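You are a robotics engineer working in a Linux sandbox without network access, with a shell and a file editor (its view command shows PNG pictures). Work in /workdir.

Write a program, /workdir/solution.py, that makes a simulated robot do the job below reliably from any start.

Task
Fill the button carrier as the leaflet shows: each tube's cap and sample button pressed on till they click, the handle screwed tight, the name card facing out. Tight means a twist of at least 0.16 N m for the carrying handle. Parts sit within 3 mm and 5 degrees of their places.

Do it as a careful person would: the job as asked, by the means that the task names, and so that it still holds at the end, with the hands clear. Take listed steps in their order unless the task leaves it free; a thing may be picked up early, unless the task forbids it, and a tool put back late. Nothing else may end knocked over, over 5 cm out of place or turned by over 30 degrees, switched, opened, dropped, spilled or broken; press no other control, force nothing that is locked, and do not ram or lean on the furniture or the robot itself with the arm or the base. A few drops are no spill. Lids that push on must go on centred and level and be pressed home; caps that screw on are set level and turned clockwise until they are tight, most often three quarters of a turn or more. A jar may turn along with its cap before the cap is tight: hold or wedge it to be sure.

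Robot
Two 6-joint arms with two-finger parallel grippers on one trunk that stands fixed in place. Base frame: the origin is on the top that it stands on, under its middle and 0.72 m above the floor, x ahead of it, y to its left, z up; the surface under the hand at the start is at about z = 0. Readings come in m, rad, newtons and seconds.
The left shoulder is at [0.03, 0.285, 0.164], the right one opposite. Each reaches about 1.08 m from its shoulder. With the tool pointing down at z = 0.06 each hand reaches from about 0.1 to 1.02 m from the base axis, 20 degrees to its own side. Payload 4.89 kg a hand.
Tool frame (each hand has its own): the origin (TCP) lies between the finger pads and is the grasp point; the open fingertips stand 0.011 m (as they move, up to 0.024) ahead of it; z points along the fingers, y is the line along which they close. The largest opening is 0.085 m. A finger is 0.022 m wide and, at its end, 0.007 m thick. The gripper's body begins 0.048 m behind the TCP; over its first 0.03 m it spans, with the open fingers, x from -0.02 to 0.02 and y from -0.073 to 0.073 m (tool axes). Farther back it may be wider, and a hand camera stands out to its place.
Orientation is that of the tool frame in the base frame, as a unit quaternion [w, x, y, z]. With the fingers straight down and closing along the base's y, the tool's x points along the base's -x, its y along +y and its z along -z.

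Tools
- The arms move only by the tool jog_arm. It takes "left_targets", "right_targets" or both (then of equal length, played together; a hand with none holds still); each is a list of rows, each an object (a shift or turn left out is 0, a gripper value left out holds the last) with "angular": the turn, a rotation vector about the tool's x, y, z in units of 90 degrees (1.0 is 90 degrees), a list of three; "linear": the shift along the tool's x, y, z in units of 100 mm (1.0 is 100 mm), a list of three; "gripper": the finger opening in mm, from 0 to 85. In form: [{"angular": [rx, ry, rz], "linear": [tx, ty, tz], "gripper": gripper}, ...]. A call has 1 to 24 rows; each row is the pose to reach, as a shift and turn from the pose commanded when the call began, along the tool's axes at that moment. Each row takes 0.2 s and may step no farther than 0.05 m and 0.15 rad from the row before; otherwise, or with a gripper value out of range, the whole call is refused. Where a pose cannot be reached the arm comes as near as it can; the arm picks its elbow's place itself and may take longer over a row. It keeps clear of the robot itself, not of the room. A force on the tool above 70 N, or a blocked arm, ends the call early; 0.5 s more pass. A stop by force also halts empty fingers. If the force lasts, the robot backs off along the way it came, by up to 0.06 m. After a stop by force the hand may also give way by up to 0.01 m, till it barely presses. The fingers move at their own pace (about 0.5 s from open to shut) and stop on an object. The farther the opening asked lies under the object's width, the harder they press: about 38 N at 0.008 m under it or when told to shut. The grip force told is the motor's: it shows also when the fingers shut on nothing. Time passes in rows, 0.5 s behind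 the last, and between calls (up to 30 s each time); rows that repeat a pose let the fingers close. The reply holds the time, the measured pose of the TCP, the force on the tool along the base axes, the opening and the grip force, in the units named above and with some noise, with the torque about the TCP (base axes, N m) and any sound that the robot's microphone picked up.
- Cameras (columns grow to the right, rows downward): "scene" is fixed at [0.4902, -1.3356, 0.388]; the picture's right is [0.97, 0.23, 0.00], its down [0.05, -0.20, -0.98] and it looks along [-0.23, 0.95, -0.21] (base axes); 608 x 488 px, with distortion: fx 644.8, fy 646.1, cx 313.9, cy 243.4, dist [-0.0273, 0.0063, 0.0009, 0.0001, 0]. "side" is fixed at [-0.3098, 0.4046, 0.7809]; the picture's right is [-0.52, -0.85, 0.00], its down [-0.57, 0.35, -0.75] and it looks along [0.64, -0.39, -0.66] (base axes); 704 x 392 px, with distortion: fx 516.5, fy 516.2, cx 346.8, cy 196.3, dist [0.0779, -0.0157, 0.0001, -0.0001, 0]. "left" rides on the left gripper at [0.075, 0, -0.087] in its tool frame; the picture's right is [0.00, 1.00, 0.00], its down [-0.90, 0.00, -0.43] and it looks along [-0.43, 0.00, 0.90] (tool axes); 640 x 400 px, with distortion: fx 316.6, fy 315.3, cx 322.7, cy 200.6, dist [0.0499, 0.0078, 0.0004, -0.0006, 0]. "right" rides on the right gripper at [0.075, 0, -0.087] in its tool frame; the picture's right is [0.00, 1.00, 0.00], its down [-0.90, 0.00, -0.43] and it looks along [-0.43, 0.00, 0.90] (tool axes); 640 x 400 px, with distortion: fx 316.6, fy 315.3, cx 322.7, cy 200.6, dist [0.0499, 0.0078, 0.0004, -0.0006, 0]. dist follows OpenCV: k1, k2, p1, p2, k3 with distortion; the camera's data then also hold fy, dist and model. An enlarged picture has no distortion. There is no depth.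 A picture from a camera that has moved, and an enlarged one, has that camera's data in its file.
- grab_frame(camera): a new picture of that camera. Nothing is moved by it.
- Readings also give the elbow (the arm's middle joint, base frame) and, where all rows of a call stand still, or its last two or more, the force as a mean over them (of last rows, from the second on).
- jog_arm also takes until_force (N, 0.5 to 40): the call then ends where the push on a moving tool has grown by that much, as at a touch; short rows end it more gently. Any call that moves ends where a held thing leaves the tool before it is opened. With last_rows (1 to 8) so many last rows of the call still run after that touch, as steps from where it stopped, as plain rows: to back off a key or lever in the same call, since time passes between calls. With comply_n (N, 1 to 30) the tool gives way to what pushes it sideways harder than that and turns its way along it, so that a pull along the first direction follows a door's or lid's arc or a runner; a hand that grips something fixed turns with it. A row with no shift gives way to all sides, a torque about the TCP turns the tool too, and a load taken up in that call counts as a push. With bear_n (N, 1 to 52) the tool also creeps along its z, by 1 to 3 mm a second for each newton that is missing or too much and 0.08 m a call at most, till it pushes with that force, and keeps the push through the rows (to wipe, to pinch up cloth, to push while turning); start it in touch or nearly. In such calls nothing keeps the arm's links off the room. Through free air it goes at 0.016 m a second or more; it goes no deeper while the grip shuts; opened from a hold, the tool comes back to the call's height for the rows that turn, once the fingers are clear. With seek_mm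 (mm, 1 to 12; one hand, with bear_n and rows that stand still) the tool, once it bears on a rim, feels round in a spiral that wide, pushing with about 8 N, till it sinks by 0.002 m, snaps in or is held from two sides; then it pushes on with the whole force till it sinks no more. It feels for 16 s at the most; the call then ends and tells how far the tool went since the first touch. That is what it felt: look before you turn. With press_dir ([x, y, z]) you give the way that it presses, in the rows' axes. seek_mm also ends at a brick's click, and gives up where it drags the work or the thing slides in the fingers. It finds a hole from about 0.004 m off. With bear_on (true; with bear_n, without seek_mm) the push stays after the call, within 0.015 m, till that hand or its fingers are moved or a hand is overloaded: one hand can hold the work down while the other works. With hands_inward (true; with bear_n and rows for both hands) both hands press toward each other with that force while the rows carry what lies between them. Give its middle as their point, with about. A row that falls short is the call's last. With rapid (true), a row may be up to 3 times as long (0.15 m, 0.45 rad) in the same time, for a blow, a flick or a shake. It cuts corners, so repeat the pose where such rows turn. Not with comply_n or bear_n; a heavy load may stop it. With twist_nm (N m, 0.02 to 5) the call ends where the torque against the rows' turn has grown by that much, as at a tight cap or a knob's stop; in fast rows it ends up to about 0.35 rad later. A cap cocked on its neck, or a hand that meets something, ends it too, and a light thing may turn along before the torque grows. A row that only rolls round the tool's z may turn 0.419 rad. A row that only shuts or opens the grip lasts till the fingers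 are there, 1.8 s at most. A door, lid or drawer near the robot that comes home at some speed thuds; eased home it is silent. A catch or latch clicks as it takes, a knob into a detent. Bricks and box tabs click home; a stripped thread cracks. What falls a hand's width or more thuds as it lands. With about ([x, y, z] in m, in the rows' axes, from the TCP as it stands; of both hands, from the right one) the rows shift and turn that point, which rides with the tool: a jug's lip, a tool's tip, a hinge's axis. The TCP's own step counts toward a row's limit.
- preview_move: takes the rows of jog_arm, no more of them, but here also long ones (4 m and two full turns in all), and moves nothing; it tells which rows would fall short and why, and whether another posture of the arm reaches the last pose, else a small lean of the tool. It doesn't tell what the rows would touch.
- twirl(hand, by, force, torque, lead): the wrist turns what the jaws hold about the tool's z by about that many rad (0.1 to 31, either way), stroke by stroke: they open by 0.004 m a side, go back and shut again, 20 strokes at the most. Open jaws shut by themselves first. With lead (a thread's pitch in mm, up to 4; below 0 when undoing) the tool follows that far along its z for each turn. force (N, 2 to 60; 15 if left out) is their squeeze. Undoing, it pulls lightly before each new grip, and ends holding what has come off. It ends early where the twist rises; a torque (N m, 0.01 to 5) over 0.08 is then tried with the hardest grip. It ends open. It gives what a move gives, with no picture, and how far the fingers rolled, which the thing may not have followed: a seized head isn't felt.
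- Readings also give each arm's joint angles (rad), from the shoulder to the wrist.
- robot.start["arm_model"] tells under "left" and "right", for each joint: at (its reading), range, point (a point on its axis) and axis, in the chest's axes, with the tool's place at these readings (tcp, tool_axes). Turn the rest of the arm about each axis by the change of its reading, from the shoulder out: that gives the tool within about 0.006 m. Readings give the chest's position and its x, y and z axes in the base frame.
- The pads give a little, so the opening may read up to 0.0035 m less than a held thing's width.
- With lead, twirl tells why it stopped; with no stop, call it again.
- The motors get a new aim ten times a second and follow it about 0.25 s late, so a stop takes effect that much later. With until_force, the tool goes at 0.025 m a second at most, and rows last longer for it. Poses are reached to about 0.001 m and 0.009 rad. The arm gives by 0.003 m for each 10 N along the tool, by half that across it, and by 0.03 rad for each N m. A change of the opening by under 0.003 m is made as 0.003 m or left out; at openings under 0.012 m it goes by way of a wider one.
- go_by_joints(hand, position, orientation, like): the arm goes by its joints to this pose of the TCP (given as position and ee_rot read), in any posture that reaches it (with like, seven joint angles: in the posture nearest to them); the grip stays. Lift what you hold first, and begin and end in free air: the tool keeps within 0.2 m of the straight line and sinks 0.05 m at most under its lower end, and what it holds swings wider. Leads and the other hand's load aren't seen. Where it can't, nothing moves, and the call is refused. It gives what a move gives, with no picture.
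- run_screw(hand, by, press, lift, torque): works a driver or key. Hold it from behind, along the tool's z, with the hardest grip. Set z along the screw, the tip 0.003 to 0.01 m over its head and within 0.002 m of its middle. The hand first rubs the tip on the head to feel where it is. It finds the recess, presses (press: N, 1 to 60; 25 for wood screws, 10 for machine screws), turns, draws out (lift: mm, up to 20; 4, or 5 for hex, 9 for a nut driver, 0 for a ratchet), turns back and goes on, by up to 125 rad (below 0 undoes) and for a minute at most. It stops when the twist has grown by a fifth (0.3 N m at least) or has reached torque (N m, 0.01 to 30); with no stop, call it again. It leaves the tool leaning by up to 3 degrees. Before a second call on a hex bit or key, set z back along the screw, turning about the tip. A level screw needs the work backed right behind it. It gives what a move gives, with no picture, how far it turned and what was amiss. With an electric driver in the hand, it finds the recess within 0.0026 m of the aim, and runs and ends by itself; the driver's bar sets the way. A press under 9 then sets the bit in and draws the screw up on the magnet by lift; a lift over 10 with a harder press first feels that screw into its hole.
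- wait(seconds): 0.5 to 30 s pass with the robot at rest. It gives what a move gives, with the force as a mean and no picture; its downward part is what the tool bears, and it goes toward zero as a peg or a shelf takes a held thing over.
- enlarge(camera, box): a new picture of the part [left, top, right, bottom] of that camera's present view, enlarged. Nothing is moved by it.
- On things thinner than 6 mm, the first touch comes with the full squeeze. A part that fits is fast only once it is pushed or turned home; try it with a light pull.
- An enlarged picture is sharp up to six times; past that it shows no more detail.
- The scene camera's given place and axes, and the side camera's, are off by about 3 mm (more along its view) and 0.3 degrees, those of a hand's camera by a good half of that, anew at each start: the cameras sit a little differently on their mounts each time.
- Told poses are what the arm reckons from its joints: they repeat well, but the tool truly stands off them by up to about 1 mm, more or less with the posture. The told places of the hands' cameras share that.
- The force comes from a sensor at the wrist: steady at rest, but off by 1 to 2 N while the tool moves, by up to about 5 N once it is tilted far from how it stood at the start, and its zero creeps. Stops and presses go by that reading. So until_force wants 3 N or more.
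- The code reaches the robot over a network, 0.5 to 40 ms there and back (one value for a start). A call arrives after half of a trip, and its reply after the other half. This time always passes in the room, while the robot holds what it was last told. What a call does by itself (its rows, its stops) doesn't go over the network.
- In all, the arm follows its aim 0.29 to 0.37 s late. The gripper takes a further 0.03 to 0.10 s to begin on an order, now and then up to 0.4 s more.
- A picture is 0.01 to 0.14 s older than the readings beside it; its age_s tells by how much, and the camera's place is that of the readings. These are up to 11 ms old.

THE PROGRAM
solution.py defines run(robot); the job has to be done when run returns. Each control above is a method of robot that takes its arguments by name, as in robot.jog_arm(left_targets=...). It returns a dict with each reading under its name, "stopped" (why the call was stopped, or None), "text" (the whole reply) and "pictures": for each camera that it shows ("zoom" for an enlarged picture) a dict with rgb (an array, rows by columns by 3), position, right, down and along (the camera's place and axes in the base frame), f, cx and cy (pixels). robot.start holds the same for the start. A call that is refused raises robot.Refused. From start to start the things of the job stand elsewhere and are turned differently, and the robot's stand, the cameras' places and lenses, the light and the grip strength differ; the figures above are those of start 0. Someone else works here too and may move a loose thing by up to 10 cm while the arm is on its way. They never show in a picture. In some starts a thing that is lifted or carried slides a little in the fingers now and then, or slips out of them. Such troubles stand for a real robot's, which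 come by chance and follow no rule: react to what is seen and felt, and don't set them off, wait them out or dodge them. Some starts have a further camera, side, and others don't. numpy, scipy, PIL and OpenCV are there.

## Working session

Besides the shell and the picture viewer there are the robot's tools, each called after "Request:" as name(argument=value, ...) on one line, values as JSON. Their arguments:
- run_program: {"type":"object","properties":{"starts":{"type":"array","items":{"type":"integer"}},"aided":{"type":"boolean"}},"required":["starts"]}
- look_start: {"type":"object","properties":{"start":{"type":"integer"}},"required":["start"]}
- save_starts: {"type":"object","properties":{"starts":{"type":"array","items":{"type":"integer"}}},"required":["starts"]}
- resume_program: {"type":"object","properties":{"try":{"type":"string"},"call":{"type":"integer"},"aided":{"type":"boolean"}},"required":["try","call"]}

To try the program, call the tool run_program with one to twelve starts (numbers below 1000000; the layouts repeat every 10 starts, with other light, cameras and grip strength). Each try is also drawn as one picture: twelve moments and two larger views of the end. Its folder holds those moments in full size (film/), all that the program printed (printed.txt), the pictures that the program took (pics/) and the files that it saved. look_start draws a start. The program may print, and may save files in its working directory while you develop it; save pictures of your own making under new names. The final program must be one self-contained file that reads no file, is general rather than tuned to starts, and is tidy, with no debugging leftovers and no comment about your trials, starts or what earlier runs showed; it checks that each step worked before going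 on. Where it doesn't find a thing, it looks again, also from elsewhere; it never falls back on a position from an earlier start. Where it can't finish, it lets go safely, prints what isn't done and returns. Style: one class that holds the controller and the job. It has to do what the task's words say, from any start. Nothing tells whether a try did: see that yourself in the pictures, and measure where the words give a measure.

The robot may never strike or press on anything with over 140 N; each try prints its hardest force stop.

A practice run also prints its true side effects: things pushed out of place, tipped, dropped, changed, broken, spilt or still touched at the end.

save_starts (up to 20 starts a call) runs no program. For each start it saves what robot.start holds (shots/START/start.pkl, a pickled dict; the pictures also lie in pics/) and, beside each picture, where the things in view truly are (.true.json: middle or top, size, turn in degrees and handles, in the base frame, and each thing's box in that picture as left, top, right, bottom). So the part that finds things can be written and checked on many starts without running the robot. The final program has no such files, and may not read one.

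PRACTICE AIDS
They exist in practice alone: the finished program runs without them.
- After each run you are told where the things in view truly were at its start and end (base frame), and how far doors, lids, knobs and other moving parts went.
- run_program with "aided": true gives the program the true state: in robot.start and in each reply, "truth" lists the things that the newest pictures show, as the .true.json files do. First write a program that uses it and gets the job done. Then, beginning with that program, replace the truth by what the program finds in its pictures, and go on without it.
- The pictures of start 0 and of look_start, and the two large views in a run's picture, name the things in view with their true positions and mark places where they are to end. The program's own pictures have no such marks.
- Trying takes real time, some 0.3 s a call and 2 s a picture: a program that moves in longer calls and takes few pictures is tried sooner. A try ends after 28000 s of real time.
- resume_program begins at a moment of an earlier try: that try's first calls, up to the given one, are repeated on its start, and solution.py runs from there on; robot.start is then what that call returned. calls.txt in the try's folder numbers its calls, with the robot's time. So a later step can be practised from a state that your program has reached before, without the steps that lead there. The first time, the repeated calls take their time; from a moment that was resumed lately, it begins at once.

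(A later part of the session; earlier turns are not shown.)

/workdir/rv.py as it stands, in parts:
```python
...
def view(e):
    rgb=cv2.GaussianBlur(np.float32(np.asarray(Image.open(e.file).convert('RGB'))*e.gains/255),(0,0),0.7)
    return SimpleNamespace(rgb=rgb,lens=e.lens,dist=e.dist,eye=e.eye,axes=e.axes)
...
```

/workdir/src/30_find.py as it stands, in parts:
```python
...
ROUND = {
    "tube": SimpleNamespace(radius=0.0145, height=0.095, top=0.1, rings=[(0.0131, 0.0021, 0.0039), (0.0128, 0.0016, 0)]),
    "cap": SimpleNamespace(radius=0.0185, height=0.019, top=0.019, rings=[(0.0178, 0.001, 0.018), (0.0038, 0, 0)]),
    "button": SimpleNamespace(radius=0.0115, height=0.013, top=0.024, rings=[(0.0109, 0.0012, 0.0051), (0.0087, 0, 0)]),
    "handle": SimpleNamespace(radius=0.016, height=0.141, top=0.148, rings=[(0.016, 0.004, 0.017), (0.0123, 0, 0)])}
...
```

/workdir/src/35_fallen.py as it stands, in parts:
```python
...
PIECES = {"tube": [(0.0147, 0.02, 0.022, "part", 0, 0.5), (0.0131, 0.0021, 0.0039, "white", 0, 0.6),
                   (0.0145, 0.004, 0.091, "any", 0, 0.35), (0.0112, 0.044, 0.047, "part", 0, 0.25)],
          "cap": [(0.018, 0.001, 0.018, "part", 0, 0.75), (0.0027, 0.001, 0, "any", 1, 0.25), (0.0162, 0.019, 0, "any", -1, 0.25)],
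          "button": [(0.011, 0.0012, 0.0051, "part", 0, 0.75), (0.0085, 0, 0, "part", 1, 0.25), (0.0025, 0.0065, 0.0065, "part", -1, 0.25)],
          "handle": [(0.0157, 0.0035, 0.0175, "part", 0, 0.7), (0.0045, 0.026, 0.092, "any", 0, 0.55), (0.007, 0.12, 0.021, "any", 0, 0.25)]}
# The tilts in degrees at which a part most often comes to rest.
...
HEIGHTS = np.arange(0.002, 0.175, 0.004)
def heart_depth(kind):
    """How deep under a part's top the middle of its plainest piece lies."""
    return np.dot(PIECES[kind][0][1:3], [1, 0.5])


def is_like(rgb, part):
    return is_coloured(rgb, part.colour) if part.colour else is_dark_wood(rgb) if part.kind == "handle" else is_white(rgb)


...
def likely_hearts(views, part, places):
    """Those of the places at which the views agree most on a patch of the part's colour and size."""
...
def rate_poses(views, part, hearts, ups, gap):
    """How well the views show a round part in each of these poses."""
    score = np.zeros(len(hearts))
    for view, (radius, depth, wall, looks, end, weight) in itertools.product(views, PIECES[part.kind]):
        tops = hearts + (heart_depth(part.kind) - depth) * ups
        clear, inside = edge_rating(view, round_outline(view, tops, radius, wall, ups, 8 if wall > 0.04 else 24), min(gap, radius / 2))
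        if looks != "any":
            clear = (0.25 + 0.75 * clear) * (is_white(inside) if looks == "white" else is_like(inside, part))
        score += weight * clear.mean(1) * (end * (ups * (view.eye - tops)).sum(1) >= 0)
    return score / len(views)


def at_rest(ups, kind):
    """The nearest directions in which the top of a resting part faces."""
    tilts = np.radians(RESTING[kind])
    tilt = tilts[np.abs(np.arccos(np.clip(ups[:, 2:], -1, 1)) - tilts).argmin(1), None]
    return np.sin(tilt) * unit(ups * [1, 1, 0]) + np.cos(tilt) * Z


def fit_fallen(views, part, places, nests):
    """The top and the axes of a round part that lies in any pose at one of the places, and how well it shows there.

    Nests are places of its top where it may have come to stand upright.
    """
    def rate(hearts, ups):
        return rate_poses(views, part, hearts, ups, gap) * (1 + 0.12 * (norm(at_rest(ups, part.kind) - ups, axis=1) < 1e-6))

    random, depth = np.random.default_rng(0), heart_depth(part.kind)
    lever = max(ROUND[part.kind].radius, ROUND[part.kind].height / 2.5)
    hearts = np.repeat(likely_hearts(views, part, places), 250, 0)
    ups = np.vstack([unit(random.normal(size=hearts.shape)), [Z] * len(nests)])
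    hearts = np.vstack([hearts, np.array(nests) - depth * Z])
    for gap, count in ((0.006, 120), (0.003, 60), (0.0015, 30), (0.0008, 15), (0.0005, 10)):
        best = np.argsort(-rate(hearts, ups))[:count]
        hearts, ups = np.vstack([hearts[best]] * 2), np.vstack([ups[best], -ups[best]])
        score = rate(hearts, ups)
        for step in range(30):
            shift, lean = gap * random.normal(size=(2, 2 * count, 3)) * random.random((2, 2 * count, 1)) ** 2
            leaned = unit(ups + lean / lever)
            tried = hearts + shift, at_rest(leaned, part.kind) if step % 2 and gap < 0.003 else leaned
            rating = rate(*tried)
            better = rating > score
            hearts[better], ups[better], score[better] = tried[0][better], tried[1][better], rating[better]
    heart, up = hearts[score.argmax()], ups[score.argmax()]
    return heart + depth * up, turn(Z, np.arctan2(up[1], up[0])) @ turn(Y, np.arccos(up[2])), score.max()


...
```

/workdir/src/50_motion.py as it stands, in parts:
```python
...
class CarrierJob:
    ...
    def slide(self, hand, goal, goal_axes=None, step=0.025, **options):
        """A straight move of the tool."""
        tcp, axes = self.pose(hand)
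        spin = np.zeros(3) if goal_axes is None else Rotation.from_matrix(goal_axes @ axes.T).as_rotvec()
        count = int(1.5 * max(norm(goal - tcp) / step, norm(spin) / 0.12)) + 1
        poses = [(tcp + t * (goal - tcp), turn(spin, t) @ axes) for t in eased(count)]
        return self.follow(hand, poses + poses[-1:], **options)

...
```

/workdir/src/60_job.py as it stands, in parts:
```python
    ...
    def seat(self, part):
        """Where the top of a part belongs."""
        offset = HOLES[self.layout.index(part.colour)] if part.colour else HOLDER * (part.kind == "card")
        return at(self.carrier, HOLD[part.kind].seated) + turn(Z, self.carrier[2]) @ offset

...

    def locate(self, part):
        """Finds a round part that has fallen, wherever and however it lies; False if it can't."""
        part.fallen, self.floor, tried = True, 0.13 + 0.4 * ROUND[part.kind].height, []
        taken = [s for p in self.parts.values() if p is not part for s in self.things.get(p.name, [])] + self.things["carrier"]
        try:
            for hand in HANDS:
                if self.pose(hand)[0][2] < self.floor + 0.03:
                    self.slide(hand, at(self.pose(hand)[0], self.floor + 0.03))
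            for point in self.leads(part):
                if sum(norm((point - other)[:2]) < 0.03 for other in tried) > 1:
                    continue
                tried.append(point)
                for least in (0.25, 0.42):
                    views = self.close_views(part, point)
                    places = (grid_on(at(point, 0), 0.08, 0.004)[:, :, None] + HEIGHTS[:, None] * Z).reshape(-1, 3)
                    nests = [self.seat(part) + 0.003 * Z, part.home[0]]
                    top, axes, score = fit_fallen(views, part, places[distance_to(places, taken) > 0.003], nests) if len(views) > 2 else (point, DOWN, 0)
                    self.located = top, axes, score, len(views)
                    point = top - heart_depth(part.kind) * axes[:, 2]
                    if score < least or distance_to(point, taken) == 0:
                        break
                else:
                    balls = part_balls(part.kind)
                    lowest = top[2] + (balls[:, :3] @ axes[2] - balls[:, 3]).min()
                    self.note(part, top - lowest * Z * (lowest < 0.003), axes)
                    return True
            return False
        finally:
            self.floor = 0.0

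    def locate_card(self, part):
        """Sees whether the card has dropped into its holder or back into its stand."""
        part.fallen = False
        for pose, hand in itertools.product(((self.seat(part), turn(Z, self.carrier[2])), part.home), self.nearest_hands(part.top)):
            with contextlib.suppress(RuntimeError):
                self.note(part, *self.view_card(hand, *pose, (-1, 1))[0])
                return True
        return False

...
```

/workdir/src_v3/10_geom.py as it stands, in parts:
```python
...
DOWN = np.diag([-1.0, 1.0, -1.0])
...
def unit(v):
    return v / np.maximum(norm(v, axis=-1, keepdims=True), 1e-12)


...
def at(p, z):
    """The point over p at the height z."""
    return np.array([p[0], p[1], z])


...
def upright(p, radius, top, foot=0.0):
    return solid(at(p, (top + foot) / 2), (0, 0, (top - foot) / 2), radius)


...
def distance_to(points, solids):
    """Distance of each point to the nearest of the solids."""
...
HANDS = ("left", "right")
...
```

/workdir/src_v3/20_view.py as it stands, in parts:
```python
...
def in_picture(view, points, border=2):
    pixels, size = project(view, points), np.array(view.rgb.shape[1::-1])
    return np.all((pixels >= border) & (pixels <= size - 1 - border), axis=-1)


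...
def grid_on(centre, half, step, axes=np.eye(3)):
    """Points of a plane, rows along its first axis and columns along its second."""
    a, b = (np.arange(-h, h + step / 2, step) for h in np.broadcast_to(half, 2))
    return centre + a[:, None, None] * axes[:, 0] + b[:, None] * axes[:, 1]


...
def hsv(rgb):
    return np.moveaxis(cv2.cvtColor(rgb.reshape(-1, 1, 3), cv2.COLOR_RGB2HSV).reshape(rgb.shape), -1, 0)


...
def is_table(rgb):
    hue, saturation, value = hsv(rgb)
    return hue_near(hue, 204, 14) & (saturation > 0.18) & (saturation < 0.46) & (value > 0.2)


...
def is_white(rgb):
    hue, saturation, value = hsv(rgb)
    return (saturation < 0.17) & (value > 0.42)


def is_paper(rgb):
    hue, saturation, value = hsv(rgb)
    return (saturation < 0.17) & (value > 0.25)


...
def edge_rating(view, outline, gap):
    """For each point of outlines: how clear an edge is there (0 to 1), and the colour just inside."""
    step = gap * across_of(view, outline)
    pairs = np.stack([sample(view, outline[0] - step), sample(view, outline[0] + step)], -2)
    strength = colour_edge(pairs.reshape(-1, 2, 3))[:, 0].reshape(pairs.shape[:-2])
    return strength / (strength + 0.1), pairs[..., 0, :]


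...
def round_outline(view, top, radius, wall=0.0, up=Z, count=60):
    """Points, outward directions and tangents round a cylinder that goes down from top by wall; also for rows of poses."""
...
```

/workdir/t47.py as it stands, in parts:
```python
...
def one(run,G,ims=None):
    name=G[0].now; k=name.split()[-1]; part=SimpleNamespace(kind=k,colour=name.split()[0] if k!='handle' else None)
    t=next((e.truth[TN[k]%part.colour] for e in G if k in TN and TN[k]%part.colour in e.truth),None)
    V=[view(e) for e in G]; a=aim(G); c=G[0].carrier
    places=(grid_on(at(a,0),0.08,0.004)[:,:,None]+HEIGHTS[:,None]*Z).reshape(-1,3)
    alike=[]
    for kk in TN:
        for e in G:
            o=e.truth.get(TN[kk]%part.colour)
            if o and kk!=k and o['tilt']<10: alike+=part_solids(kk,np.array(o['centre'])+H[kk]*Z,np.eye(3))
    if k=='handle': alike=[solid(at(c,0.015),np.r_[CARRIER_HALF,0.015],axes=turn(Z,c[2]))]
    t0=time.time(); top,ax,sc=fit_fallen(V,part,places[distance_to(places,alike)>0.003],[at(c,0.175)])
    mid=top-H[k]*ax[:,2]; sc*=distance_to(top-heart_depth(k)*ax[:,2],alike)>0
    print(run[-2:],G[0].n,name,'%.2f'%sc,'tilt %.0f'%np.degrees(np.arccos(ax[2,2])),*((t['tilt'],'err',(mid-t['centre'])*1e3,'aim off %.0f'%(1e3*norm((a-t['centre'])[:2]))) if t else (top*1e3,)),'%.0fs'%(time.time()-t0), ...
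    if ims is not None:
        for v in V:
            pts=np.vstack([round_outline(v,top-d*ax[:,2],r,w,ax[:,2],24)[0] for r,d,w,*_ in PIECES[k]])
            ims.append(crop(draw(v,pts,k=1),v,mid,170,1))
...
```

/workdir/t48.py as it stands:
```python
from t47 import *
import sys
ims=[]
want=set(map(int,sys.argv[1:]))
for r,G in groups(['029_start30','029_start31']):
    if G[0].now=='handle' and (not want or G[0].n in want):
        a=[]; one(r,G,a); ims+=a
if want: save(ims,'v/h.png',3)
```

View /workdir/v/h.png

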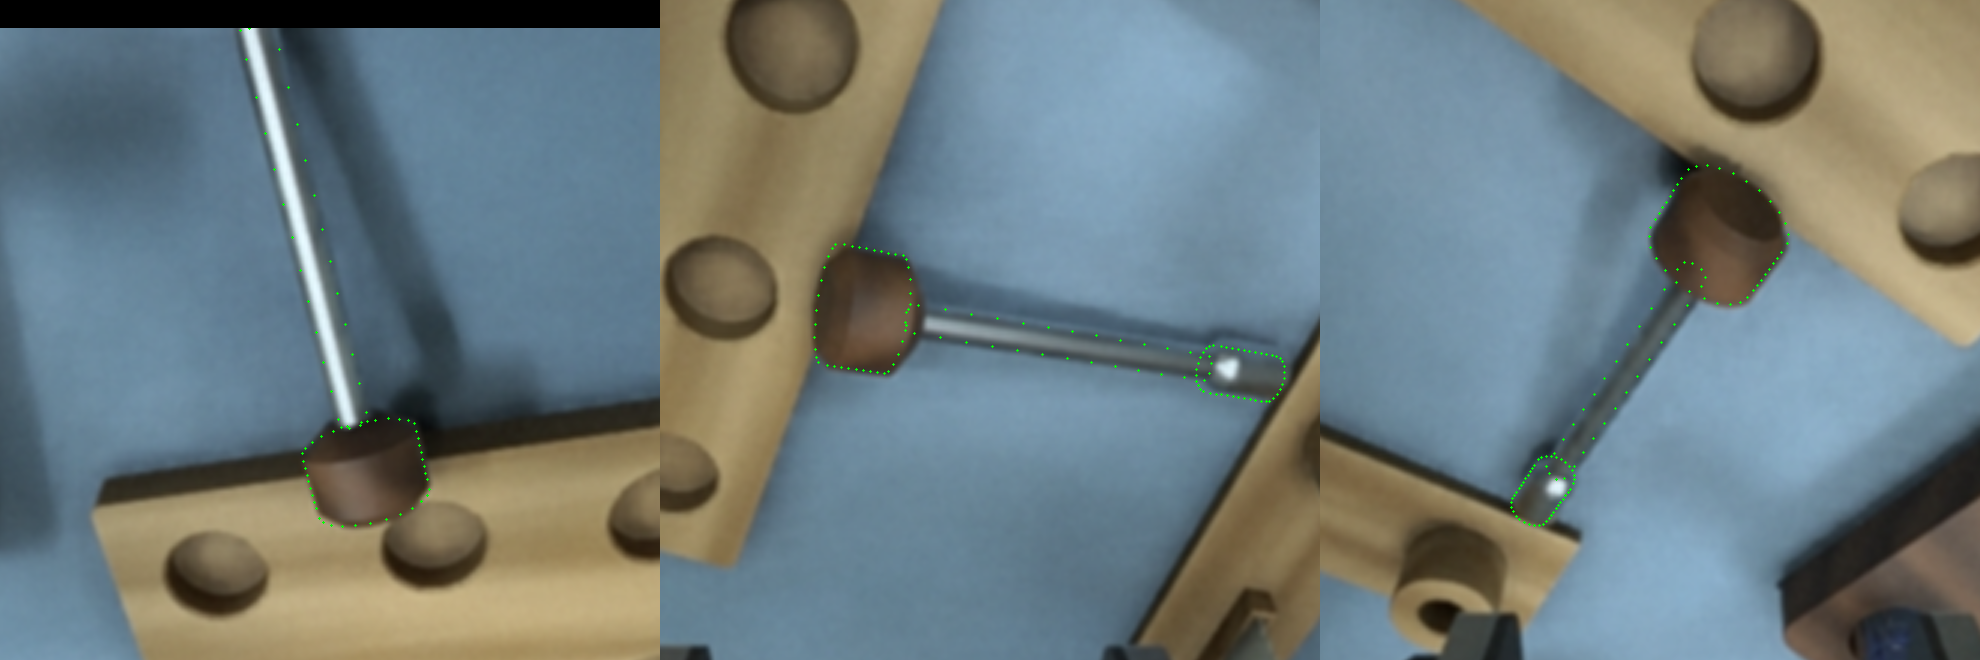

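```bash
cd /workdir && python3 - <<'E'
import re
p='src/35_fallen.py'; s=open(p).read()
s=s.replace("(0.0045, 0.026, 0.092,","(0.004, 0.026, 0.092,")
s=s.replace("""        clear, inside = edge_rating(view, round_outline(view, tops, radius, wall, ups, 8 if wall > 0.04 else 24), min(gap, radius / 2))
""","""        pixel = norm(tops[0] - view.eye) / view.lens[0, 0]
        outline = round_outline(view, tops, radius, wall, ups, 8 if wall > 0.04 else 24)
        clear, inside = edge_rating(view, outline, min(max(gap, 1.6 * pixel), radius / 2))
""")
s=s.replace('''def fit_fallen(views, part, places, nests):
    """The top and the axes of a round part that lies in any pose at one of the places, and how well it shows there.

    Nests are places of its top where it may have come to stand upright.
    """
    def rate(hearts, ups):
        return rate_poses(views, part, hearts, ups, gap) * (1 + 0.12 * (norm(at_rest(ups, part.kind) - ups, axis=1) < 1e-6))

    random, depth = np.random.default_rng(0), heart_depth(part.kind)
    lever = max(ROUND[part.kind].radius, ROUND[part.kind].height / 2.5)
    hearts = np.repeat(likely_hearts(views, part, places), 250, 0)
    ups = np.vstack([unit(random.normal(size=hearts.shape)), [Z] * len(nests)])
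    hearts = np.vstack([hearts, np.array(nests) - depth * Z])
''','''def fit_fallen(views, part, near, taken, nests):
    """The top and the axes of a round part that lies in any pose near a point, and how well it shows there.

    It keeps out of the solids that are taken, but for nests: places of its top where it may have come to stand upright.
    """
    def is_free(hearts):
        return (distance_to(hearts, taken) > 0.6 * depth_or_radius) | (norm(hearts[:, None] - nests, axis=-1).min(1) < 0.007)

    def rate(hearts, ups):
        resting = norm(at_rest(ups, part.kind) - ups, axis=1) < 1e-6
        return rate_poses(views, part, hearts, ups, gap) * (1 + 0.1 * resting) * is_free(hearts)

    random, depth = np.random.default_rng(0), heart_depth(part.kind)
    depth_or_radius, nests = min(depth, ROUND[part.kind].radius), np.array(nests) - depth * Z
    lever = max(ROUND[part.kind].radius, ROUND[part.kind].height / 2.5)
    places = (grid_on(at(near, 0), 0.08, 0.004)[:, :, None] + HEIGHTS[:, None] * Z).reshape(-1, 3)
    hearts = np.repeat(likely_hearts(views, part, places[is_free(places)]), 250, 0)
    ups = np.vstack([unit(random.normal(size=hearts.shape)), [Z] * len(nests)])
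    hearts = np.vstack([hearts, nests])
''')
s=s.replace("0.6 * depth_or_radius","0.65 * core").replace("depth_or_radius, nests","core, nests")
open(p,'w').write(s)
p='src/60_job.py'; s=open(p).read()
s=s.replace("""                    places = (grid_on(at(point, 0), 0.08, 0.004)[:, :, None] + HEIGHTS[:, None] * Z).reshape(-1, 3)
                    nests = [self.seat(part) + 0.003 * Z, part.home[0]]
                    top, axes, score = fit_fallen(views, part, places[distance_to(places, taken) > 0.003], nests) if len(views) > 2 else (point, DOWN, 0)
""","""                    top, axes, score = fit_fallen(views, part, point, taken, nests) if len(views) > 2 else (point, DOWN, 0)
""")
s=s.replace("if score < least or distance_to(point, taken) == 0:","if score < least:")
s=s.replace("""+ self.things["carrier"]
        try:
""","""+ self.things["carrier"]
        nests = [self.seat(part) + 0.003 * Z, part.home[0]]
        try:
""")
open(p,'w').write(s)
p='t47.py'; s=open(p).read()
s=s.replace("top,ax,sc=fit_fallen(V,part,places[distance_to(places,alike)>0.003],[at(c,0.175)])","top,ax,sc=fit_fallen(V,part,a,alike,[at(c,0.175)])").replace("; sc*=distance_to(top-heart_depth(k)*ax[:,2],alike)>0","")
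open(p,'w').write(s)
E
python3 t47.py 026_start40 026_start43 026_start44 026_start45 026_start46 026_start47 029_start30 029_start31 2>&1 | cut -c1-110; cat d1.txt
```

```text
30 74 blue tube 0.92 tilt 90 90 err [-0.5 -0.1  2.5] aim off 15 5s
30 86 blue tube 0.89 tilt 90 90 err [-0.3  0.7  2.4] aim off 23 5s
30 109 blue tube 0.80 tilt 90 90 err [ 0.1 -0.   1.8] aim off 41 5s
30 122 blue tube 0.78 tilt 90 90 err [ 0.1 -0.4  1.8] aim off 18 5s
30 144 blue tube 0.77 tilt 90 90 err [0.3 0.  2.1] aim off 88 5s
30 156 blue tube 0.85 tilt 90 90 err [-0.7  0.5  1.8] aim off 9 5s
30 221 blue tube 0.86 tilt 0 0 err [-0.  -0.1  2.3] aim off 15 5s
30 233 blue tube 0.86 tilt 0 0 err [-0.1  0.1  2.6] aim off 9 5s
30 245 blue tube 0.86 tilt 0 0 err [-0.2  0.1  2.3] aim off 8 5s
30 262 blue tube 0.85 tilt 0 0 err [0.1 0.2 2.4] aim off 11 5s
30 318 blue tube 0.86 tilt 0 0 err [-0.6 -0.5  2.2] aim off 7 5s
30 371 orange tube 0.81 tilt 90 90 err [-0.2 -0.4  1.6] aim off 22 5s
30 427 orange tube 0.81 tilt 0 0 err [ 0.2 -0.4  1.9] aim off 10 5s
30 441 orange tube 0.81 tilt 0 0 err [ 0.3 -0.6  1.4] aim off 6 5s
30 452 orange tube 0.85 tilt 0 0 err [ 0.1 -0.3  1.2] aim off 6 4s
30 489 pink cap 0.76 tilt 0 0 err [ 0.5 -0.6  2. ] aim off 42 3s
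30 501 pink cap 0.76 tilt 0 0 err [ 0.6 -0.5  1.5] aim off 3 3s
30 547 yellow cap 0.54 tilt 0 0 err [-0.5  0.5  1.3] aim off 20 3s
30 561 yellow cap 0.63 tilt 0 0 err [-0.4  0.1  1. ] aim off 13 3s
30 581 yellow cap 0.59 tilt 0 0 err [-0.4 -0.2  1.4] aim off 29 3s
30 650 blue cap 0.80 tilt 0 0 err [-0.4 -0.4  2.1] aim off 2 3s
30 711 blue cap 0.82 tilt 0 0 err [ 0.3 -0.5  2.5] aim off 1 3s
30 743 blue cap 0.83 tilt 0 0 err [-0.6  0.3  2.1] aim off 1 3s
30 775 blue cap 0.85 tilt 0 0 err [0.5 0.2 2.1] aim off 1 3s
30 806 blue cap 0.81 tilt 0 0 err [-0.2  0.4  2.2] aim off 1 3s
30 882 purple cap 0.65 tilt 0 0 err [0.3 0.  2.4] aim off 0 3s
30 936 purple cap 0.64 tilt 0 0 err [-0.2  0.2  2.2] aim off 2 3s
30 991 purple cap 0.64 tilt 0 0 err [0.  0.2 2. ] aim off 0 3s
30 1046 purple cap 0.60 tilt 0 0 err [-0.1  0.1  1.6] aim off 1 3s
30 1058 purple cap 0.58 tilt 0 0 err [0.2 0.7 2.1] aim off 78 3s
30 1071 purple cap 0.64 tilt 0 0 err [0.2 0.3 2.5] aim off 3 3s
30 1126 purple cap 0.61 tilt 0 0 err [-0.3  0.3  1.7] aim off 2 3s
30 1202 orange cap 0.68 tilt 0 [ 100.4 -179.2   20.8] 3s
30 1234 orange cap 0.60 tilt 0 [ 129.8 -149.6   20.8] 3s
30 1246 orange cap 0.58 tilt 0 [ 130.4 -150.1   20.4] 3s
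30 1256 orange cap 0.30 tilt 90 [233.5 -75.8  72.4] 3s
30 1268 orange cap 0.18 tilt 58 [201.3 -62.2 108.5] 3s
30 1286 orange cap 0.30 tilt 90 [233.2 -77.3  71.4] 3s
30 1368 handle 0.66 tilt 0 [250.3 -34.6 176.3] 3s
30 1394 handle 0.41 tilt 131 [344.4   2.3  83.9] 4s
30 1409 handle 0.60 tilt 167 [235.  -19.1  28.2] 4s
30 1420 handle 0.35 tilt 86 [ 321.4 -443.9  161.3] 4s
31 28 pink tube 0.86 tilt 90 90 err [ 0.7 -1.1  2.5] aim off 20 4s
31 38 pink tube 0.86 tilt 90 90 err [ 0.6 -1.7  1. ] aim off 50 5s
31 48 pink tube 0.86 tilt 90 90 err [ 0.7 -1.5  1.5] aim off 47 4s
31 57 pink tube 0.88 tilt 90 90 err [-0.4 -2.  -0.4] aim off 42 4s
31 81 pink tube 0.84 tilt 90 90 err [-1.5  0.7 -0.2] aim off 47 4s
31 136 pink tube 0.80 tilt 90 90 err [-1.2  0.7  0.8] aim off 17 4s
31 148 pink tube 0.79 tilt 90 90 err [-1.1  0.5  0.6] aim off 14 5s
31 228 teal tube 0.88 tilt 0 0 err [-1.1 -0.1  0.9] aim off 23 4s
31 240 teal tube 0.88 tilt 0 0 err [-0.7  0.4  0.9] aim off 8 5s
31 292 teal tube 0.87 tilt 0 0 err [-0.7  0.2  0.9] aim off 14 5s
31 304 teal tube 0.86 tilt 0 0 err [-0.7 -0.   0.9] aim off 10 5s
31 316 teal tube 0.91 tilt 0 0 err [-0.5  0.1  0.5] aim off 9 5s
31 418 orange tube 0.76 tilt 0 0 err [-0.7 -0.2  0.8] aim off 12 5s
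31 430 orange tube 0.78 tilt 0 0 err [-0.6 -0.6  1.4] aim off 11 5s
31 446 orange tube 0.75 tilt 0 0 err [-0.9 -0.5  0.9] aim off 11 5s
31 487 yellow cap 0.67 tilt 0 0 err [0.2 0.4 0.3] aim off 13 3s
31 546 teal cap 0.83 tilt 0 0 err [-0.1  0.1  1.1] aim off 1 3s
31 578 teal cap 0.82 tilt 0 0 err [ 0.2 -0.8  1. ] aim off 1 3s
31 609 teal cap 0.80 tilt 0 0 err [-0.1 -0.2  1.2] aim off 0 3s
31 640 teal cap 0.78 tilt 0 0 err [ 0.2 -0.1  0.9] aim off 0 3s
31 671 teal cap 0.81 tilt 0 0 err [-0.2  0.3  1. ] aim off 1 3s
31 946 handle 0.44 tilt 157 [160.1  78.   88.9] 4s
31 958 handle 0.76 tilt 86 [243.8 198.1  33.2] 4s
31 979 handle 0.74 tilt 86 [242.9 197.8  33.6] 4s
31 991 handle 0.59 tilt 86 [ 179.9 -127.3   46.7] 4s
31 1003 handle 0.71 tilt 86 [243.4 197.2  34.2] 4s
31 1013 handle 0.59 tilt 86 [ 137.3 -109.2   39.5] 4s
31 1027 handle 0.73 tilt 86 [243.2 197.5  33.9] 4s
31 1036 handle 0.31 tilt 40 [-149.6  -45.4  176.4] 4s
31 1046 handle 0.63 tilt 86 [ 161.8 -124.9   39. ] 4s
0: tR0/0.5 tR0/0.4 tR0/0.5 tR0/0.7 tR0/0.6 tR0/0.6 cL0/0.6 cL-24/2.1 cR0/0.4 cL0/1.1 cL0/0.6 cL0/0.3 bL0/0.9 bL0/1.1 bL0/0.7 bL12/1.5 bL0/0.7 bL0/0.8 hR0/0.4 cR0/1.2 along -34 lean 0 rows 2001 105s
5: tR0/0.4 tR0/0.4 tR0/0.5 tR0/0.6 tR0/0.5 tR0/0.6 cL0/0.6 cL-24/1.8 cL0/0.2 cL-24/2.7 cL-12/1.5 cL0/0.2 bL0/1.0 bL12/1.6 bL0/0.8 bR0/1.7 bR0/0.8 bL0/1.0 hR0/0.5 cR0/1.2 along 34 lean 0 rows 2128 113s
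8: tR0/0.6 tR0/0.4 tR0/0.5 tL0/0.8 tL0/0.8 tL0/0.7 cL0/0.6 cL-24/1.9 cL0/0.3 cL0/0.6 cL0/0.7 cR0/0.5 bR0/1.0 bL0/1.0 bL0/0.7 bL0/1.2 bL0/0.8 bL0/0.8 hR0/0.4 cR0/1.1 along 34 lean 0 rows 2017 102s
```

```bash
cd /workdir && python3 - <<'E'
p='src/35_fallen.py'; s=open(p).read()
s=s.replace('(0.004, 0.026, 0.092, "any", 0, 0.55), (0.007, 0.12, 0.021, "any", 0, 0.25)','(0.004, 0.026, 0.092, "steel", 0, 0.55), (0.007, 0.12, 0.021, "steel", 0, 0.25)')
s=s.replace('(0.0157, 0.0035, 0.0175, "part", 0, 0.7)','(0.0157, 0.0035, 0.0175, "part", 0, 0.6)')
s=s.replace("""(is_white(inside) if looks == "white" else is_like(inside, part))""","""(is_like(inside, part) if looks == "part" else {"white": is_white, "steel": is_steel}[looks](inside))""")
open(p,'w').write(s)
p='src/20_view.py'; s=open(p).read()
s=s.replace('''def is_paper(rgb):''','''def is_steel(rgb):
    hue, saturation, value = hsv(rgb)
    return saturation < 0.22


def is_paper(rgb):''')
open(p,'w').write(s)
E
python3 t48.py
```

```text
30 1368 handle 0.48 tilt 0 [249.9 -35.4 176.1] 4s
30 1394 handle 0.41 tilt 42 [361.4   1.2 104.1] 4s
30 1409 handle 0.57 tilt 86 [229.  -12.2  39.6] 4s
30 1420 handle 0.37 tilt 86 [ 289.7 -329.4  181.4] 4s
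31 946 handle 0.42 tilt 49 [147.7  78.2  57.1] 4s
31 958 handle 0.69 tilt 86 [243.9 198.   33.8] 4s
31 979 handle 0.67 tilt 86 [242.3 198.1  32.7] 4s
31 991 handle 0.44 tilt 43 [212.2 -52.4  60.8] 4s
31 1003 handle 0.66 tilt 80 [244.5 198.   36.6] 4s
31 1013 handle 0.43 tilt 169 [192.5 -48.4  60.8] 4s
31 1027 handle 0.71 tilt 80 [243.7 197.7  35.8] 4s
31 1036 handle 0.40 tilt 86 [-213.5    8.1  101.2] 4s
31 1046 handle 0.44 tilt 171 [186.2 -53.8  50.6] 4s
```

```bash
cd /workdir && python3 t48.py 1368 1409 991 1394
```

```text
30 1368 handle 0.48 tilt 0 [249.9 -35.4 176.1] 4s
30 1394 handle 0.41 tilt 42 [361.4   1.2 104.1] 4s
30 1409 handle 0.57 tilt 86 [229.  -12.2  39.6] 4s
31 991 handle 0.44 tilt 43 [212.2 -52.4  60.8] 4s
```

View /workdir/v/h.png

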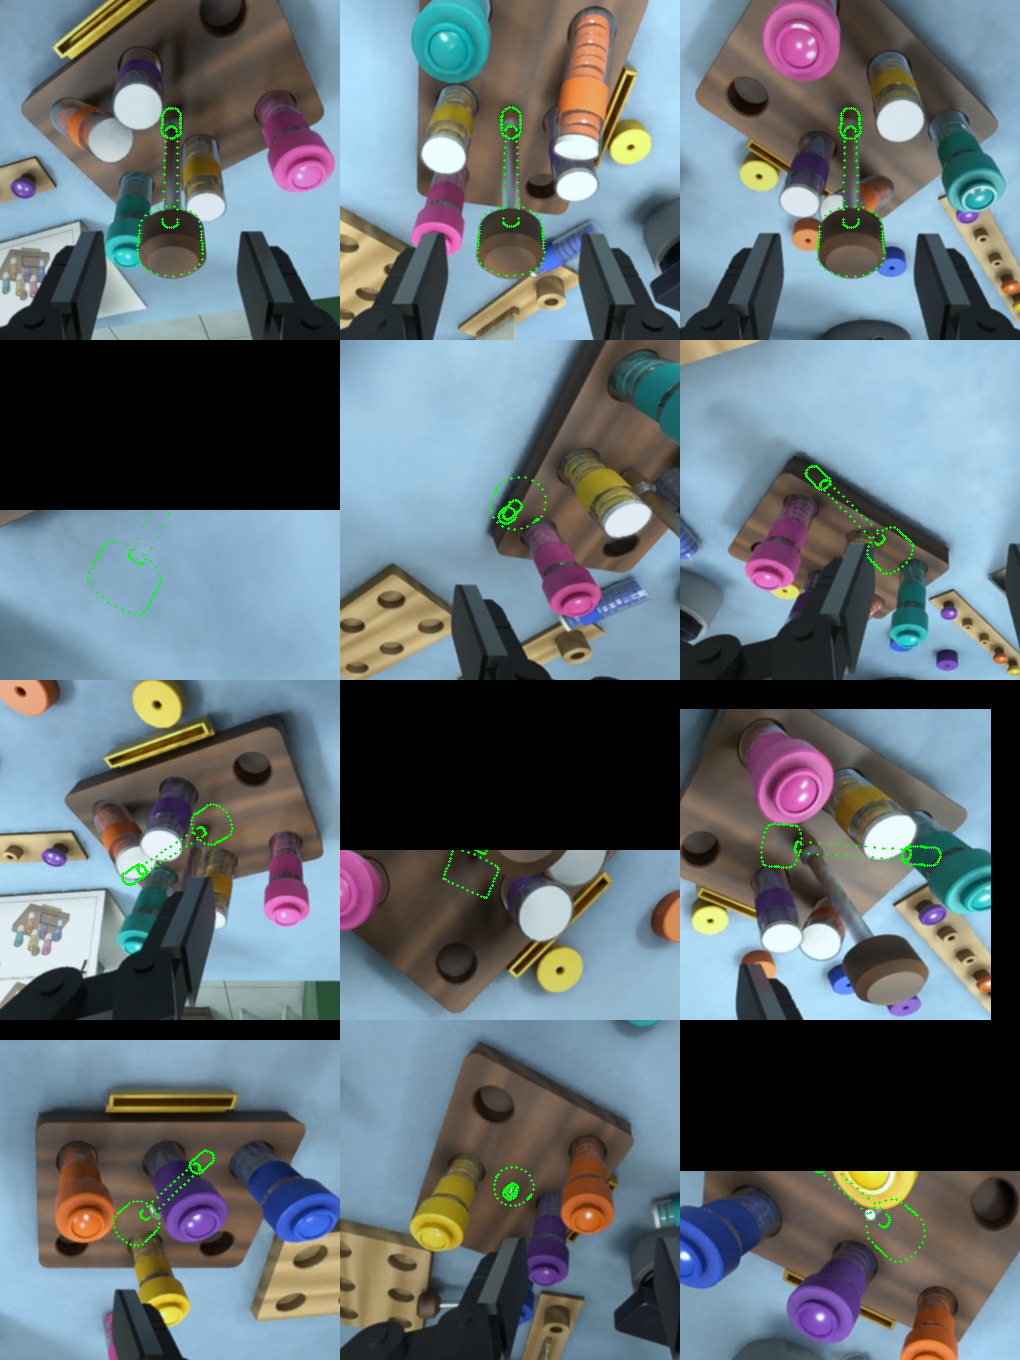

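```bash
cd /workdir && python3 - <<'E'
p='src/20_view.py'; s=open(p).read()
s=s.replace('''    return saturation < 0.22
''','''    return (saturation < 0.33) & ~is_table(rgb)
''')
s=s.replace('''    return strength / (strength + 0.1), pairs[..., 0, :]''','''    return strength / (strength + 0.1) * in_picture(view, outline[0], 6), pairs[..., 0, :]''')
open(p,'w').write(s)
p='src/35_fallen.py'; s=open(p).read()
old=s[s.index("    score = np.zeros(len(hearts))\n    for view, (radius"):s.index("def at_rest")]
new='''    scores = np.zeros((len(views), len(hearts)))
    for (score, view), (radius, depth, wall, looks, end, weight) in itertools.product(zip(scores, views), PIECES[part.kind]):
        tops = hearts + (heart_depth(part.kind) - depth) * ups
        pixel = norm(tops[0] - view.eye) / view.lens[0, 0]
        outline = round_outline(view, tops, radius, wall, ups, 8 if wall > 0.04 else 24)
        clear, inside = edge_rating(view, outline, min(max(gap, 1.6 * pixel), radius / 2))
        if looks != "any":
            clear = (0.2 + 0.8 * clear) * (is_like(inside, part) if looks == "part" else {"white": is_white, "steel": is_steel}[looks](inside))
        score += weight * clear.mean(1) * (end * (ups * (view.eye - tops)).sum(1) >= 0)
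    return np.sqrt(scores).mean(0) ** 2


'''
s=s.replace(old,new)
open(p,'w').write(s)
E
python3 t48.py;  python3 t47.py 029_start30 | grep cap | awk '{printf "%s %s %s | ",$2,$3,$5}'
```

```text
30 1368 handle 0.58 tilt 0 [251.1 -33.5 177.1] 5s
30 1394 handle 0.42 tilt 38 [361.1  -4.8 104.3] 5s
30 1409 handle 0.55 tilt 86 [206.9  -5.9  39.3] 5s
30 1420 handle 0.34 tilt 86 [ 275.3 -296.4  166.8] 5s
31 946 handle 0.40 tilt 43 [149.1  71.2  54.9] 5s
31 958 handle 0.62 tilt 86 [242.8 197.8  33.2] 5s
31 979 handle 0.61 tilt 86 [243.6 198.   34.2] 5s
31 991 handle 0.51 tilt 86 [186.6 -68.2  39.7] 5s
31 1003 handle 0.62 tilt 86 [243.8 198.4  33.8] 5s
31 1013 handle 0.50 tilt 0 [192.3 -49.8  56.8] 5s
31 1027 handle 0.62 tilt 86 [243.2 197.7  33.4] 5s
31 1036 handle 0.36 tilt 0 [-228.5   26.2  165.7] 5s
31 1046 handle 0.49 tilt 68 [190.1 -72.2  50.5] 5s
489 pink 0.75 | 501 pink 0.75 | 547 yellow 0.53 | 561 yellow 0.62 | 581 yellow 0.57 | 650 blue 0.78 | 711 blue 0.81 | 743 blue 0.82 | 775 blue 0.84 | 806 blue 0.80 | 882 purple 0.63 | 936 purple 0.64 | 991 purple 0.62 | 1046 purple 0.59 | 1058 purple 0.56 | 1071 purple 0.63 | 1126 purple 0.60 | 1202 orange 0.67 | 1234 orange 0.58 | 1246 orange 0.57 | 1256 orange 0.27 | 1268 orange 0.19 | 1286 orange 0.23 | 
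```

```bash
cd /workdir && python3 - <<'E'
p='src/35_fallen.py'; s=open(p).read()
s=s.replace('"part", 0, 0.6), (0.004, 0.026, 0.092, "steel", 0, 0.55), (0.007, 0.12, 0.021, "steel", 0, 0.25)','"part", 0, 0.5), (0.004, 0.026, 0.092, "steel", 0, 0.46), (0.007, 0.12, 0.021, "steel", 0, 0.2)')
open(p,'w').write(s)
p='src/60_job.py'; s=open(p).read()
s=s.replace("""        nests = [self.seat(part)""","""        taken += [upright(self.carrier, 0.09, 0.08)] * (part.kind == "handle")
        nests = [self.seat(part)""")
s=s.replace('''        part.fallen = False
        for pose, hand in itertools''','''        part.fallen = False
        self.raise_hands(0.2)
        for pose, hand in itertools''')
s=s.replace('''            for hand in HANDS:
                if self.pose(hand)[0][2] < self.floor + 0.03:
                    self.slide(hand, at(self.pose(hand)[0], self.floor + 0.03))
''','''            self.raise_hands(self.floor + 0.03)
''')
s=s.replace('''    def locate(self, part):''','''    def raise_hands(self, height):
        for hand in HANDS:
            if self.pose(hand)[0][2] < height:
                self.slide(hand, at(self.pose(hand)[0], height))

    def locate(self, part):''')
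open(p,'w').write(s)
E
./mk.sh dev "" "" x_drop.py
```

```text
(no output)
```

Request:
run_program(starts=[30,31], aided=true)

```text
start 30: the program ran to its end; ended at 1537 s after 638 calls; force stops 0; side effects: tubes purple cap on the floor; picture: runs/030_start30/film.png
truly, at the start (base frame, m): pink button tube middle [0.281, 0.287, 0.053], turned -105.0 degrees; yellow button tube middle [0.33, 0.203, 0.053], turned -105.0 degrees; teal button tube middle [0.263, 0.221, 0.053], turned -105.0 degrees; blue button tube middle [0.366, 0.334, 0.053], turned -105.0 degrees; purple button tube middle [0.299, 0.353, 0.053], turned -105.0 degrees; orange button tube middle [0.348, 0.269, 0.053], turned -105.0 degrees; name card middle [0.099, 0.274, 0.033], turned -98.0 degrees; pink cap middle [0.224, -0.29, 0.01], turned 165.0 degrees; pink sample button middle [0.302, -0.297, 0.018], turned -177.0 degrees; yellow cap middle [0.168, -0.373, 0.01], turned -160.0 degrees; yellow sample button middle [0.307, -0.396, 0.018], turned -177.0 degrees; teal cap middle [0.232, -0.169, 0.01], turned -173.0 degrees; teal sample button middle [0.299, -0.247, 0.018], turned -177.0 degrees; blue cap middle [0.092, -0.276, 0.01], turned 170.0 degrees; blue sample button middle [0.31, -0.446, 0.018], turned -177.0 degrees; purple cap middle [0.238, -0.352, 0.01], turned -180.0 degrees
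truly, at the end (base frame, m): pink button tube middle [0.252, 0.044, 0.056], turned -176.0 degrees; yellow button tube middle [0.252, -0.024, 0.056], turned -136.0 degrees; teal button tube middle [0.252, -0.093, 0.056], turned -150.0 degrees; blue button tube middle [0.168, 0.043, 0.056], turned -167.0 degrees; purple button tube middle [0.167, -0.025, 0.056], turned 179.0 degrees; orange button tube middle [0.168, -0.093, 0.056], turned -165.0 degrees; name card middle [0.099, 0.274, 0.033], turned -98.0 degrees; pink cap middle [0.252, 0.044, 0.101], turned -180.0 degrees; pink sample button middle [0.252, 0.044, 0.111], turned -161.0 degrees; yellow cap middle [0.252, -0.024, 0.101], turned 140.0 degrees; yellow sample button middle [0.252, -0.024, 0.111], turned -161.0 degrees; teal cap middle [0.252, -0.093, 0.101], turned -173.0 degrees; teal sample button middle [0.252, -0.093, 0.111], turned -176.0 degrees; blue cap middle [0.168, 0.043, 0.101], turned -158.0 degrees; blue sample button middle [0.168, 0.043, 0.111], turned 35.0 degrees; purple cap middle [-0.232, -0.622, -0.71], turned -89.0 degrees
5.5) (-0.10 0.30 0.90) True
[1340|584]   lower 15.65 (-0.4 -0.1 15.7) (200.0 100.0 700.0) True
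[1343|587]   lower 15.45 (0.5 -0.7 15.5) (-400.0 400.0 400.0) True
[1347|590]   lower 15.34 (0.4 0.1 15.3) (100.0 0.0 500.0) True
[1350|593]   lower 15.35 (0.0 -0.1 15.4) (0.20 -0.10 0.80) True
[1495|610]   twist 0.28
[1497|611]   search card (99.0 273.0 58.0) False
[1504|614]   found (99.0 271.5 58.0) tilt 0 [truth-exp (-0.0 2.5 0.0) tilt 0 yaw -98]
Trying again: no hand has room for the card
[1504|614]   search card (99.0 271.5 58.0) False
[1507|616]   found (99.0 271.5 58.0) tilt 0 [truth-exp (-0.0 2.5 0.0) tilt 0 yaw -98]
[1507|616]   search card (99.0 271.5 58.0) False
[1509|618]   found (99.0 271.5 58.0) tilt 0 [truth-exp (-0.0 2.5 0.0) tilt 0 yaw -98]
Trying again: no hand has room for the card
[1509|618]   search card (99.0 271.5 58.0) False
[1513|620]   found (99.0 273.0 58.0) tilt 0 [truth-exp (-0.0 1.0 0.0) tilt 0 yaw -98]
[1513|620]   search card (99.0 273.0 58.0) False
[1515|622]   found (99.0 273.0 58.0) tilt 0 [truth-exp (-0.0 1.0 0.0) tilt 0 yaw -98]
Trying again: no hand has room for the card
[1515|622]   search card (99.0 273.0 58.0) False
[1518|624]   found (99.0 271.5 58.0) tilt 0 [truth-exp (-0.0 2.5 0.0) tilt 0 yaw -98]
[1518|624]   search card (99.0 271.5 58.0) False
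[1520|626]   found (99.0 273.0 58.0) tilt 0 [truth-exp (-0.0 1.0 0.0) tilt 0 yaw -98]
Trying again: no hand has room for the card
[1520|626]   search card (99.0 273.0 58.0) False
[1524|628]   found (99.0 271.5 58.0) tilt 0 [truth-exp (-0.0 2.5 0.0) tilt 0 yaw -98]
[1524|628]   search card (99.0 271.5 58.0) False
[1526|630]   found (99.0 273.0 58.0) tilt 0 [truth-exp (-0.0 1.0 0.0) tilt 0 yaw -98]
Trying again: no hand has room for the card
[1526|630]   search card (99.0 273.0 58.0) False
[1529|632]   found (99.0 271.5 58.0) tilt 0 [truth-exp (-0.0 2.5 0.0) tilt 0 yaw -98]
[1529|632]   search card (99.0 271.5 58.0) False
[1531|634]   found (99.0 273.0 58.0) tilt 0 [truth-exp (-0.0 1.0 0.0) tilt 0 yaw -98]
Trying again: no hand has room for the card
[1531|634]   search card (99.0 273.0 58.0) False
[1534|636]   found (99.0 271.5 58.0) tilt 0 [truth-exp (-0.0 2.5 0.0) tilt 0 yaw -98]
[1534|636]   search card (99.0 271.5 58.0) False
[1537|638]   found (99.0 271.5 58.0) tilt 0 [truth-exp (-0.0 2.5 0.0) tilt 0 yaw -98]
Trying again: no hand has room for the card
Left out: the card can't be fitted
Not done: purple cap, purple button, card
[1537|638] END [purple cap purple button card]

start 31: the program ran to its end; ended at 2076 s after 815 calls; force stops 0; side effects: none; picture: runs/030_start31/film.png
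truly, at the start (base frame, m): pink button tube middle [0.266, 0.218, 0.053], turned -81.0 degrees; yellow button tube middle [0.346, 0.162, 0.053], turned -81.0 degrees; teal button tube middle [0.277, 0.15, 0.053], turned -81.0 degrees; blue button tube middle [0.324, 0.296, 0.053], turned -81.0 degrees; purple button tube middle [0.255, 0.285, 0.053], turned -81.0 degrees; orange button tube middle [0.335, 0.229, 0.053], turned -81.0 degrees; name card middle [0.04, 0.277, 0.033], turned -75.0 degrees; pink cap middle [0.216, -0.307, 0.01], turned 176.0 degrees; pink sample button middle [0.3, -0.306, 0.018], turned 176.0 degrees; yellow cap middle [0.075, -0.297, 0.01], turned -160.0 degrees; yellow sample button middle [0.293, -0.406, 0.018], turned 176.0 degrees; teal cap middle [0.219, -0.229, 0.01], turned -179.0 degrees; teal sample button middle [0.303, -0.256, 0.018], turned 176.0 degrees; blue cap middle [0.08, -0.195, 0.01], turned 154.0 degrees; blue sample button middle [0.29, -0.456, 0.018], turned 176.0 degrees; purple cap middle [0.21, -0.413, 0.01], turned 153.0 degrees
truly, at the end (base frame, m): pink button tube middle [0.252, 0.042, 0.056], turned -111.0 degrees; yellow button tube middle [0.252, -0.025, 0.056], turned 155.0 degrees; teal button tube middle [0.251, -0.094, 0.056], turned -111.0 degrees; blue button tube middle [0.168, 0.043, 0.056], turned -140.0 degrees; purple button tube middle [0.168, -0.025, 0.056], turned -140.0 degrees; orange button tube middle [0.168, -0.093, 0.056], turned -63.0 degrees; name card middle [0.126, -0.026, 0.034], turned -90.0 degrees; pink cap middle [0.252, 0.042, 0.101], turned -154.0 degrees; pink sample button middle [0.252, 0.042, 0.111], turned -168.0 degrees; yellow cap middle [0.252, -0.025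, 0.101], turned -26.0 degrees; yellow sample button middle [0.252, -0.025, 0.111], turned -170.0 degrees; teal cap middle [0.251, -0.094, 0.101], turned 146.0 degrees; teal sample button middle [0.251, -0.094, 0.111], turned 176.0 degrees; blue cap middle [0.168, 0.043, 0.101], turned 169.0 degrees; blue sample button middle [0.168, 0.043, 0.111], turned -111.0 degrees; purple cap middle [0.168, -0.025, 0.101], turned 154.0 degrees
is not in the fingers
[1343|587]   search purple button (284.0 -218.8 24.0) True
[1372|598]   located (276.3 -220.3 1.6) [0.564 3]
[1402|608]   located (276.1 -220.2 1.2) [0.5667 3]
[1402|608]   found (276.1 -220.2 0.0) tilt 180 no truth
Trying again: no hand has room for the purple button
[1402|608]   search purple button (276.1 -220.2 0.0) True
[1437|619]   located (275.9 -220.6 1.2) [0.5397 3]
[1466|629]   located (276.1 -220.2 1.3) [0.5777 3]
[1466|629]   found (276.1 -220.2 0.0) tilt 180 no truth
Trying again: no hand has room for the purple button
[1466|629]   search purple button (276.1 -220.2 0.0) True
[1500|640]   located (275.9 -220.5 1.2) [0.5512 3]
[1530|650]   located (276.2 -220.3 1.0) [0.5761 3]
[1530|650]   found (276.2 -220.3 0.0) tilt 180 no truth
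Trying again: no hand has room for the purple button
[1530|650]   search purple button (276.2 -220.3 0.0) True
[1564|661]   located (276.3 -220.5 0.6) [0.5383 3]
[1592|671]   located (276.1 -220.5 2.1) [0.6471 3]
[1592|671]   found (276.1 -220.5 0.0) tilt 180 no truth
Trying again: no hand has room for the purple button
[1592|671]   search purple button (276.1 -220.5 0.0) True
[1627|682]   located (276.3 -220.4 1.6) [0.5649 3]
[1656|692]   located (276.0 -220.2 1.4) [0.5827 3]
[1656|692]   found (276.0 -220.2 0.0) tilt 180 no truth
Trying again: no hand has room for the purple button
[1656|692]   search purple button (276.0 -220.2 0.0) True
[1689|703]   located (276.2 -220.6 1.4) [0.5297 3]
[1719|713]   located (276.1 -220.4 1.3) [0.5703 3]
[1719|713]   found (276.1 -220.4 0.0) tilt 180 no truth
Trying again: no hand has room for the purple button
Left out: the purple button can't be fitted
[1796|745]   PRACTICE DROP handle (207.3 11.7 193.7)
Trying again: the handle is not in the fingers
[1803|750]   search handle (211.8 -16.2 196.5) True
[1820|757]   located (207.3 11.8 170.8) [0.4612 3]
[1850|766]   located (207.6 10.9 169.9) [0.5609 3]
[1850|766]   found (207.6 10.9 169.9) tilt 0 no truth
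[1850|766]   plan right True cost 0.1782 tilt 0 (0.0 0.0 -0.6) 0.3
[1857|768]   spot (1.0 -0.5 0.0) [0.4337 0.2784] no truth
[2020|791]   twist 0.315
[2022|792]   search card (40.5 277.5 58.0) False
[2026|794]   found (39.0 277.5 58.0) tilt 0 [truth-exp (1.0 -0.5 0.0) tilt 0 yaw -75]
[2032|797]   card (0.8 0.2 0.0) -1 0 0.871 [truth-exp (0.2 -0.7 0.0) tilt 0 yaw -75]
[2071|814]   card (-0.0 -0.5 0.0) -1 0.1239 1 [truth-exp (0.7 0.3 0.0) tilt 0 yaw -90]
Not done: purple button
[2076|815] END [purple button]
```

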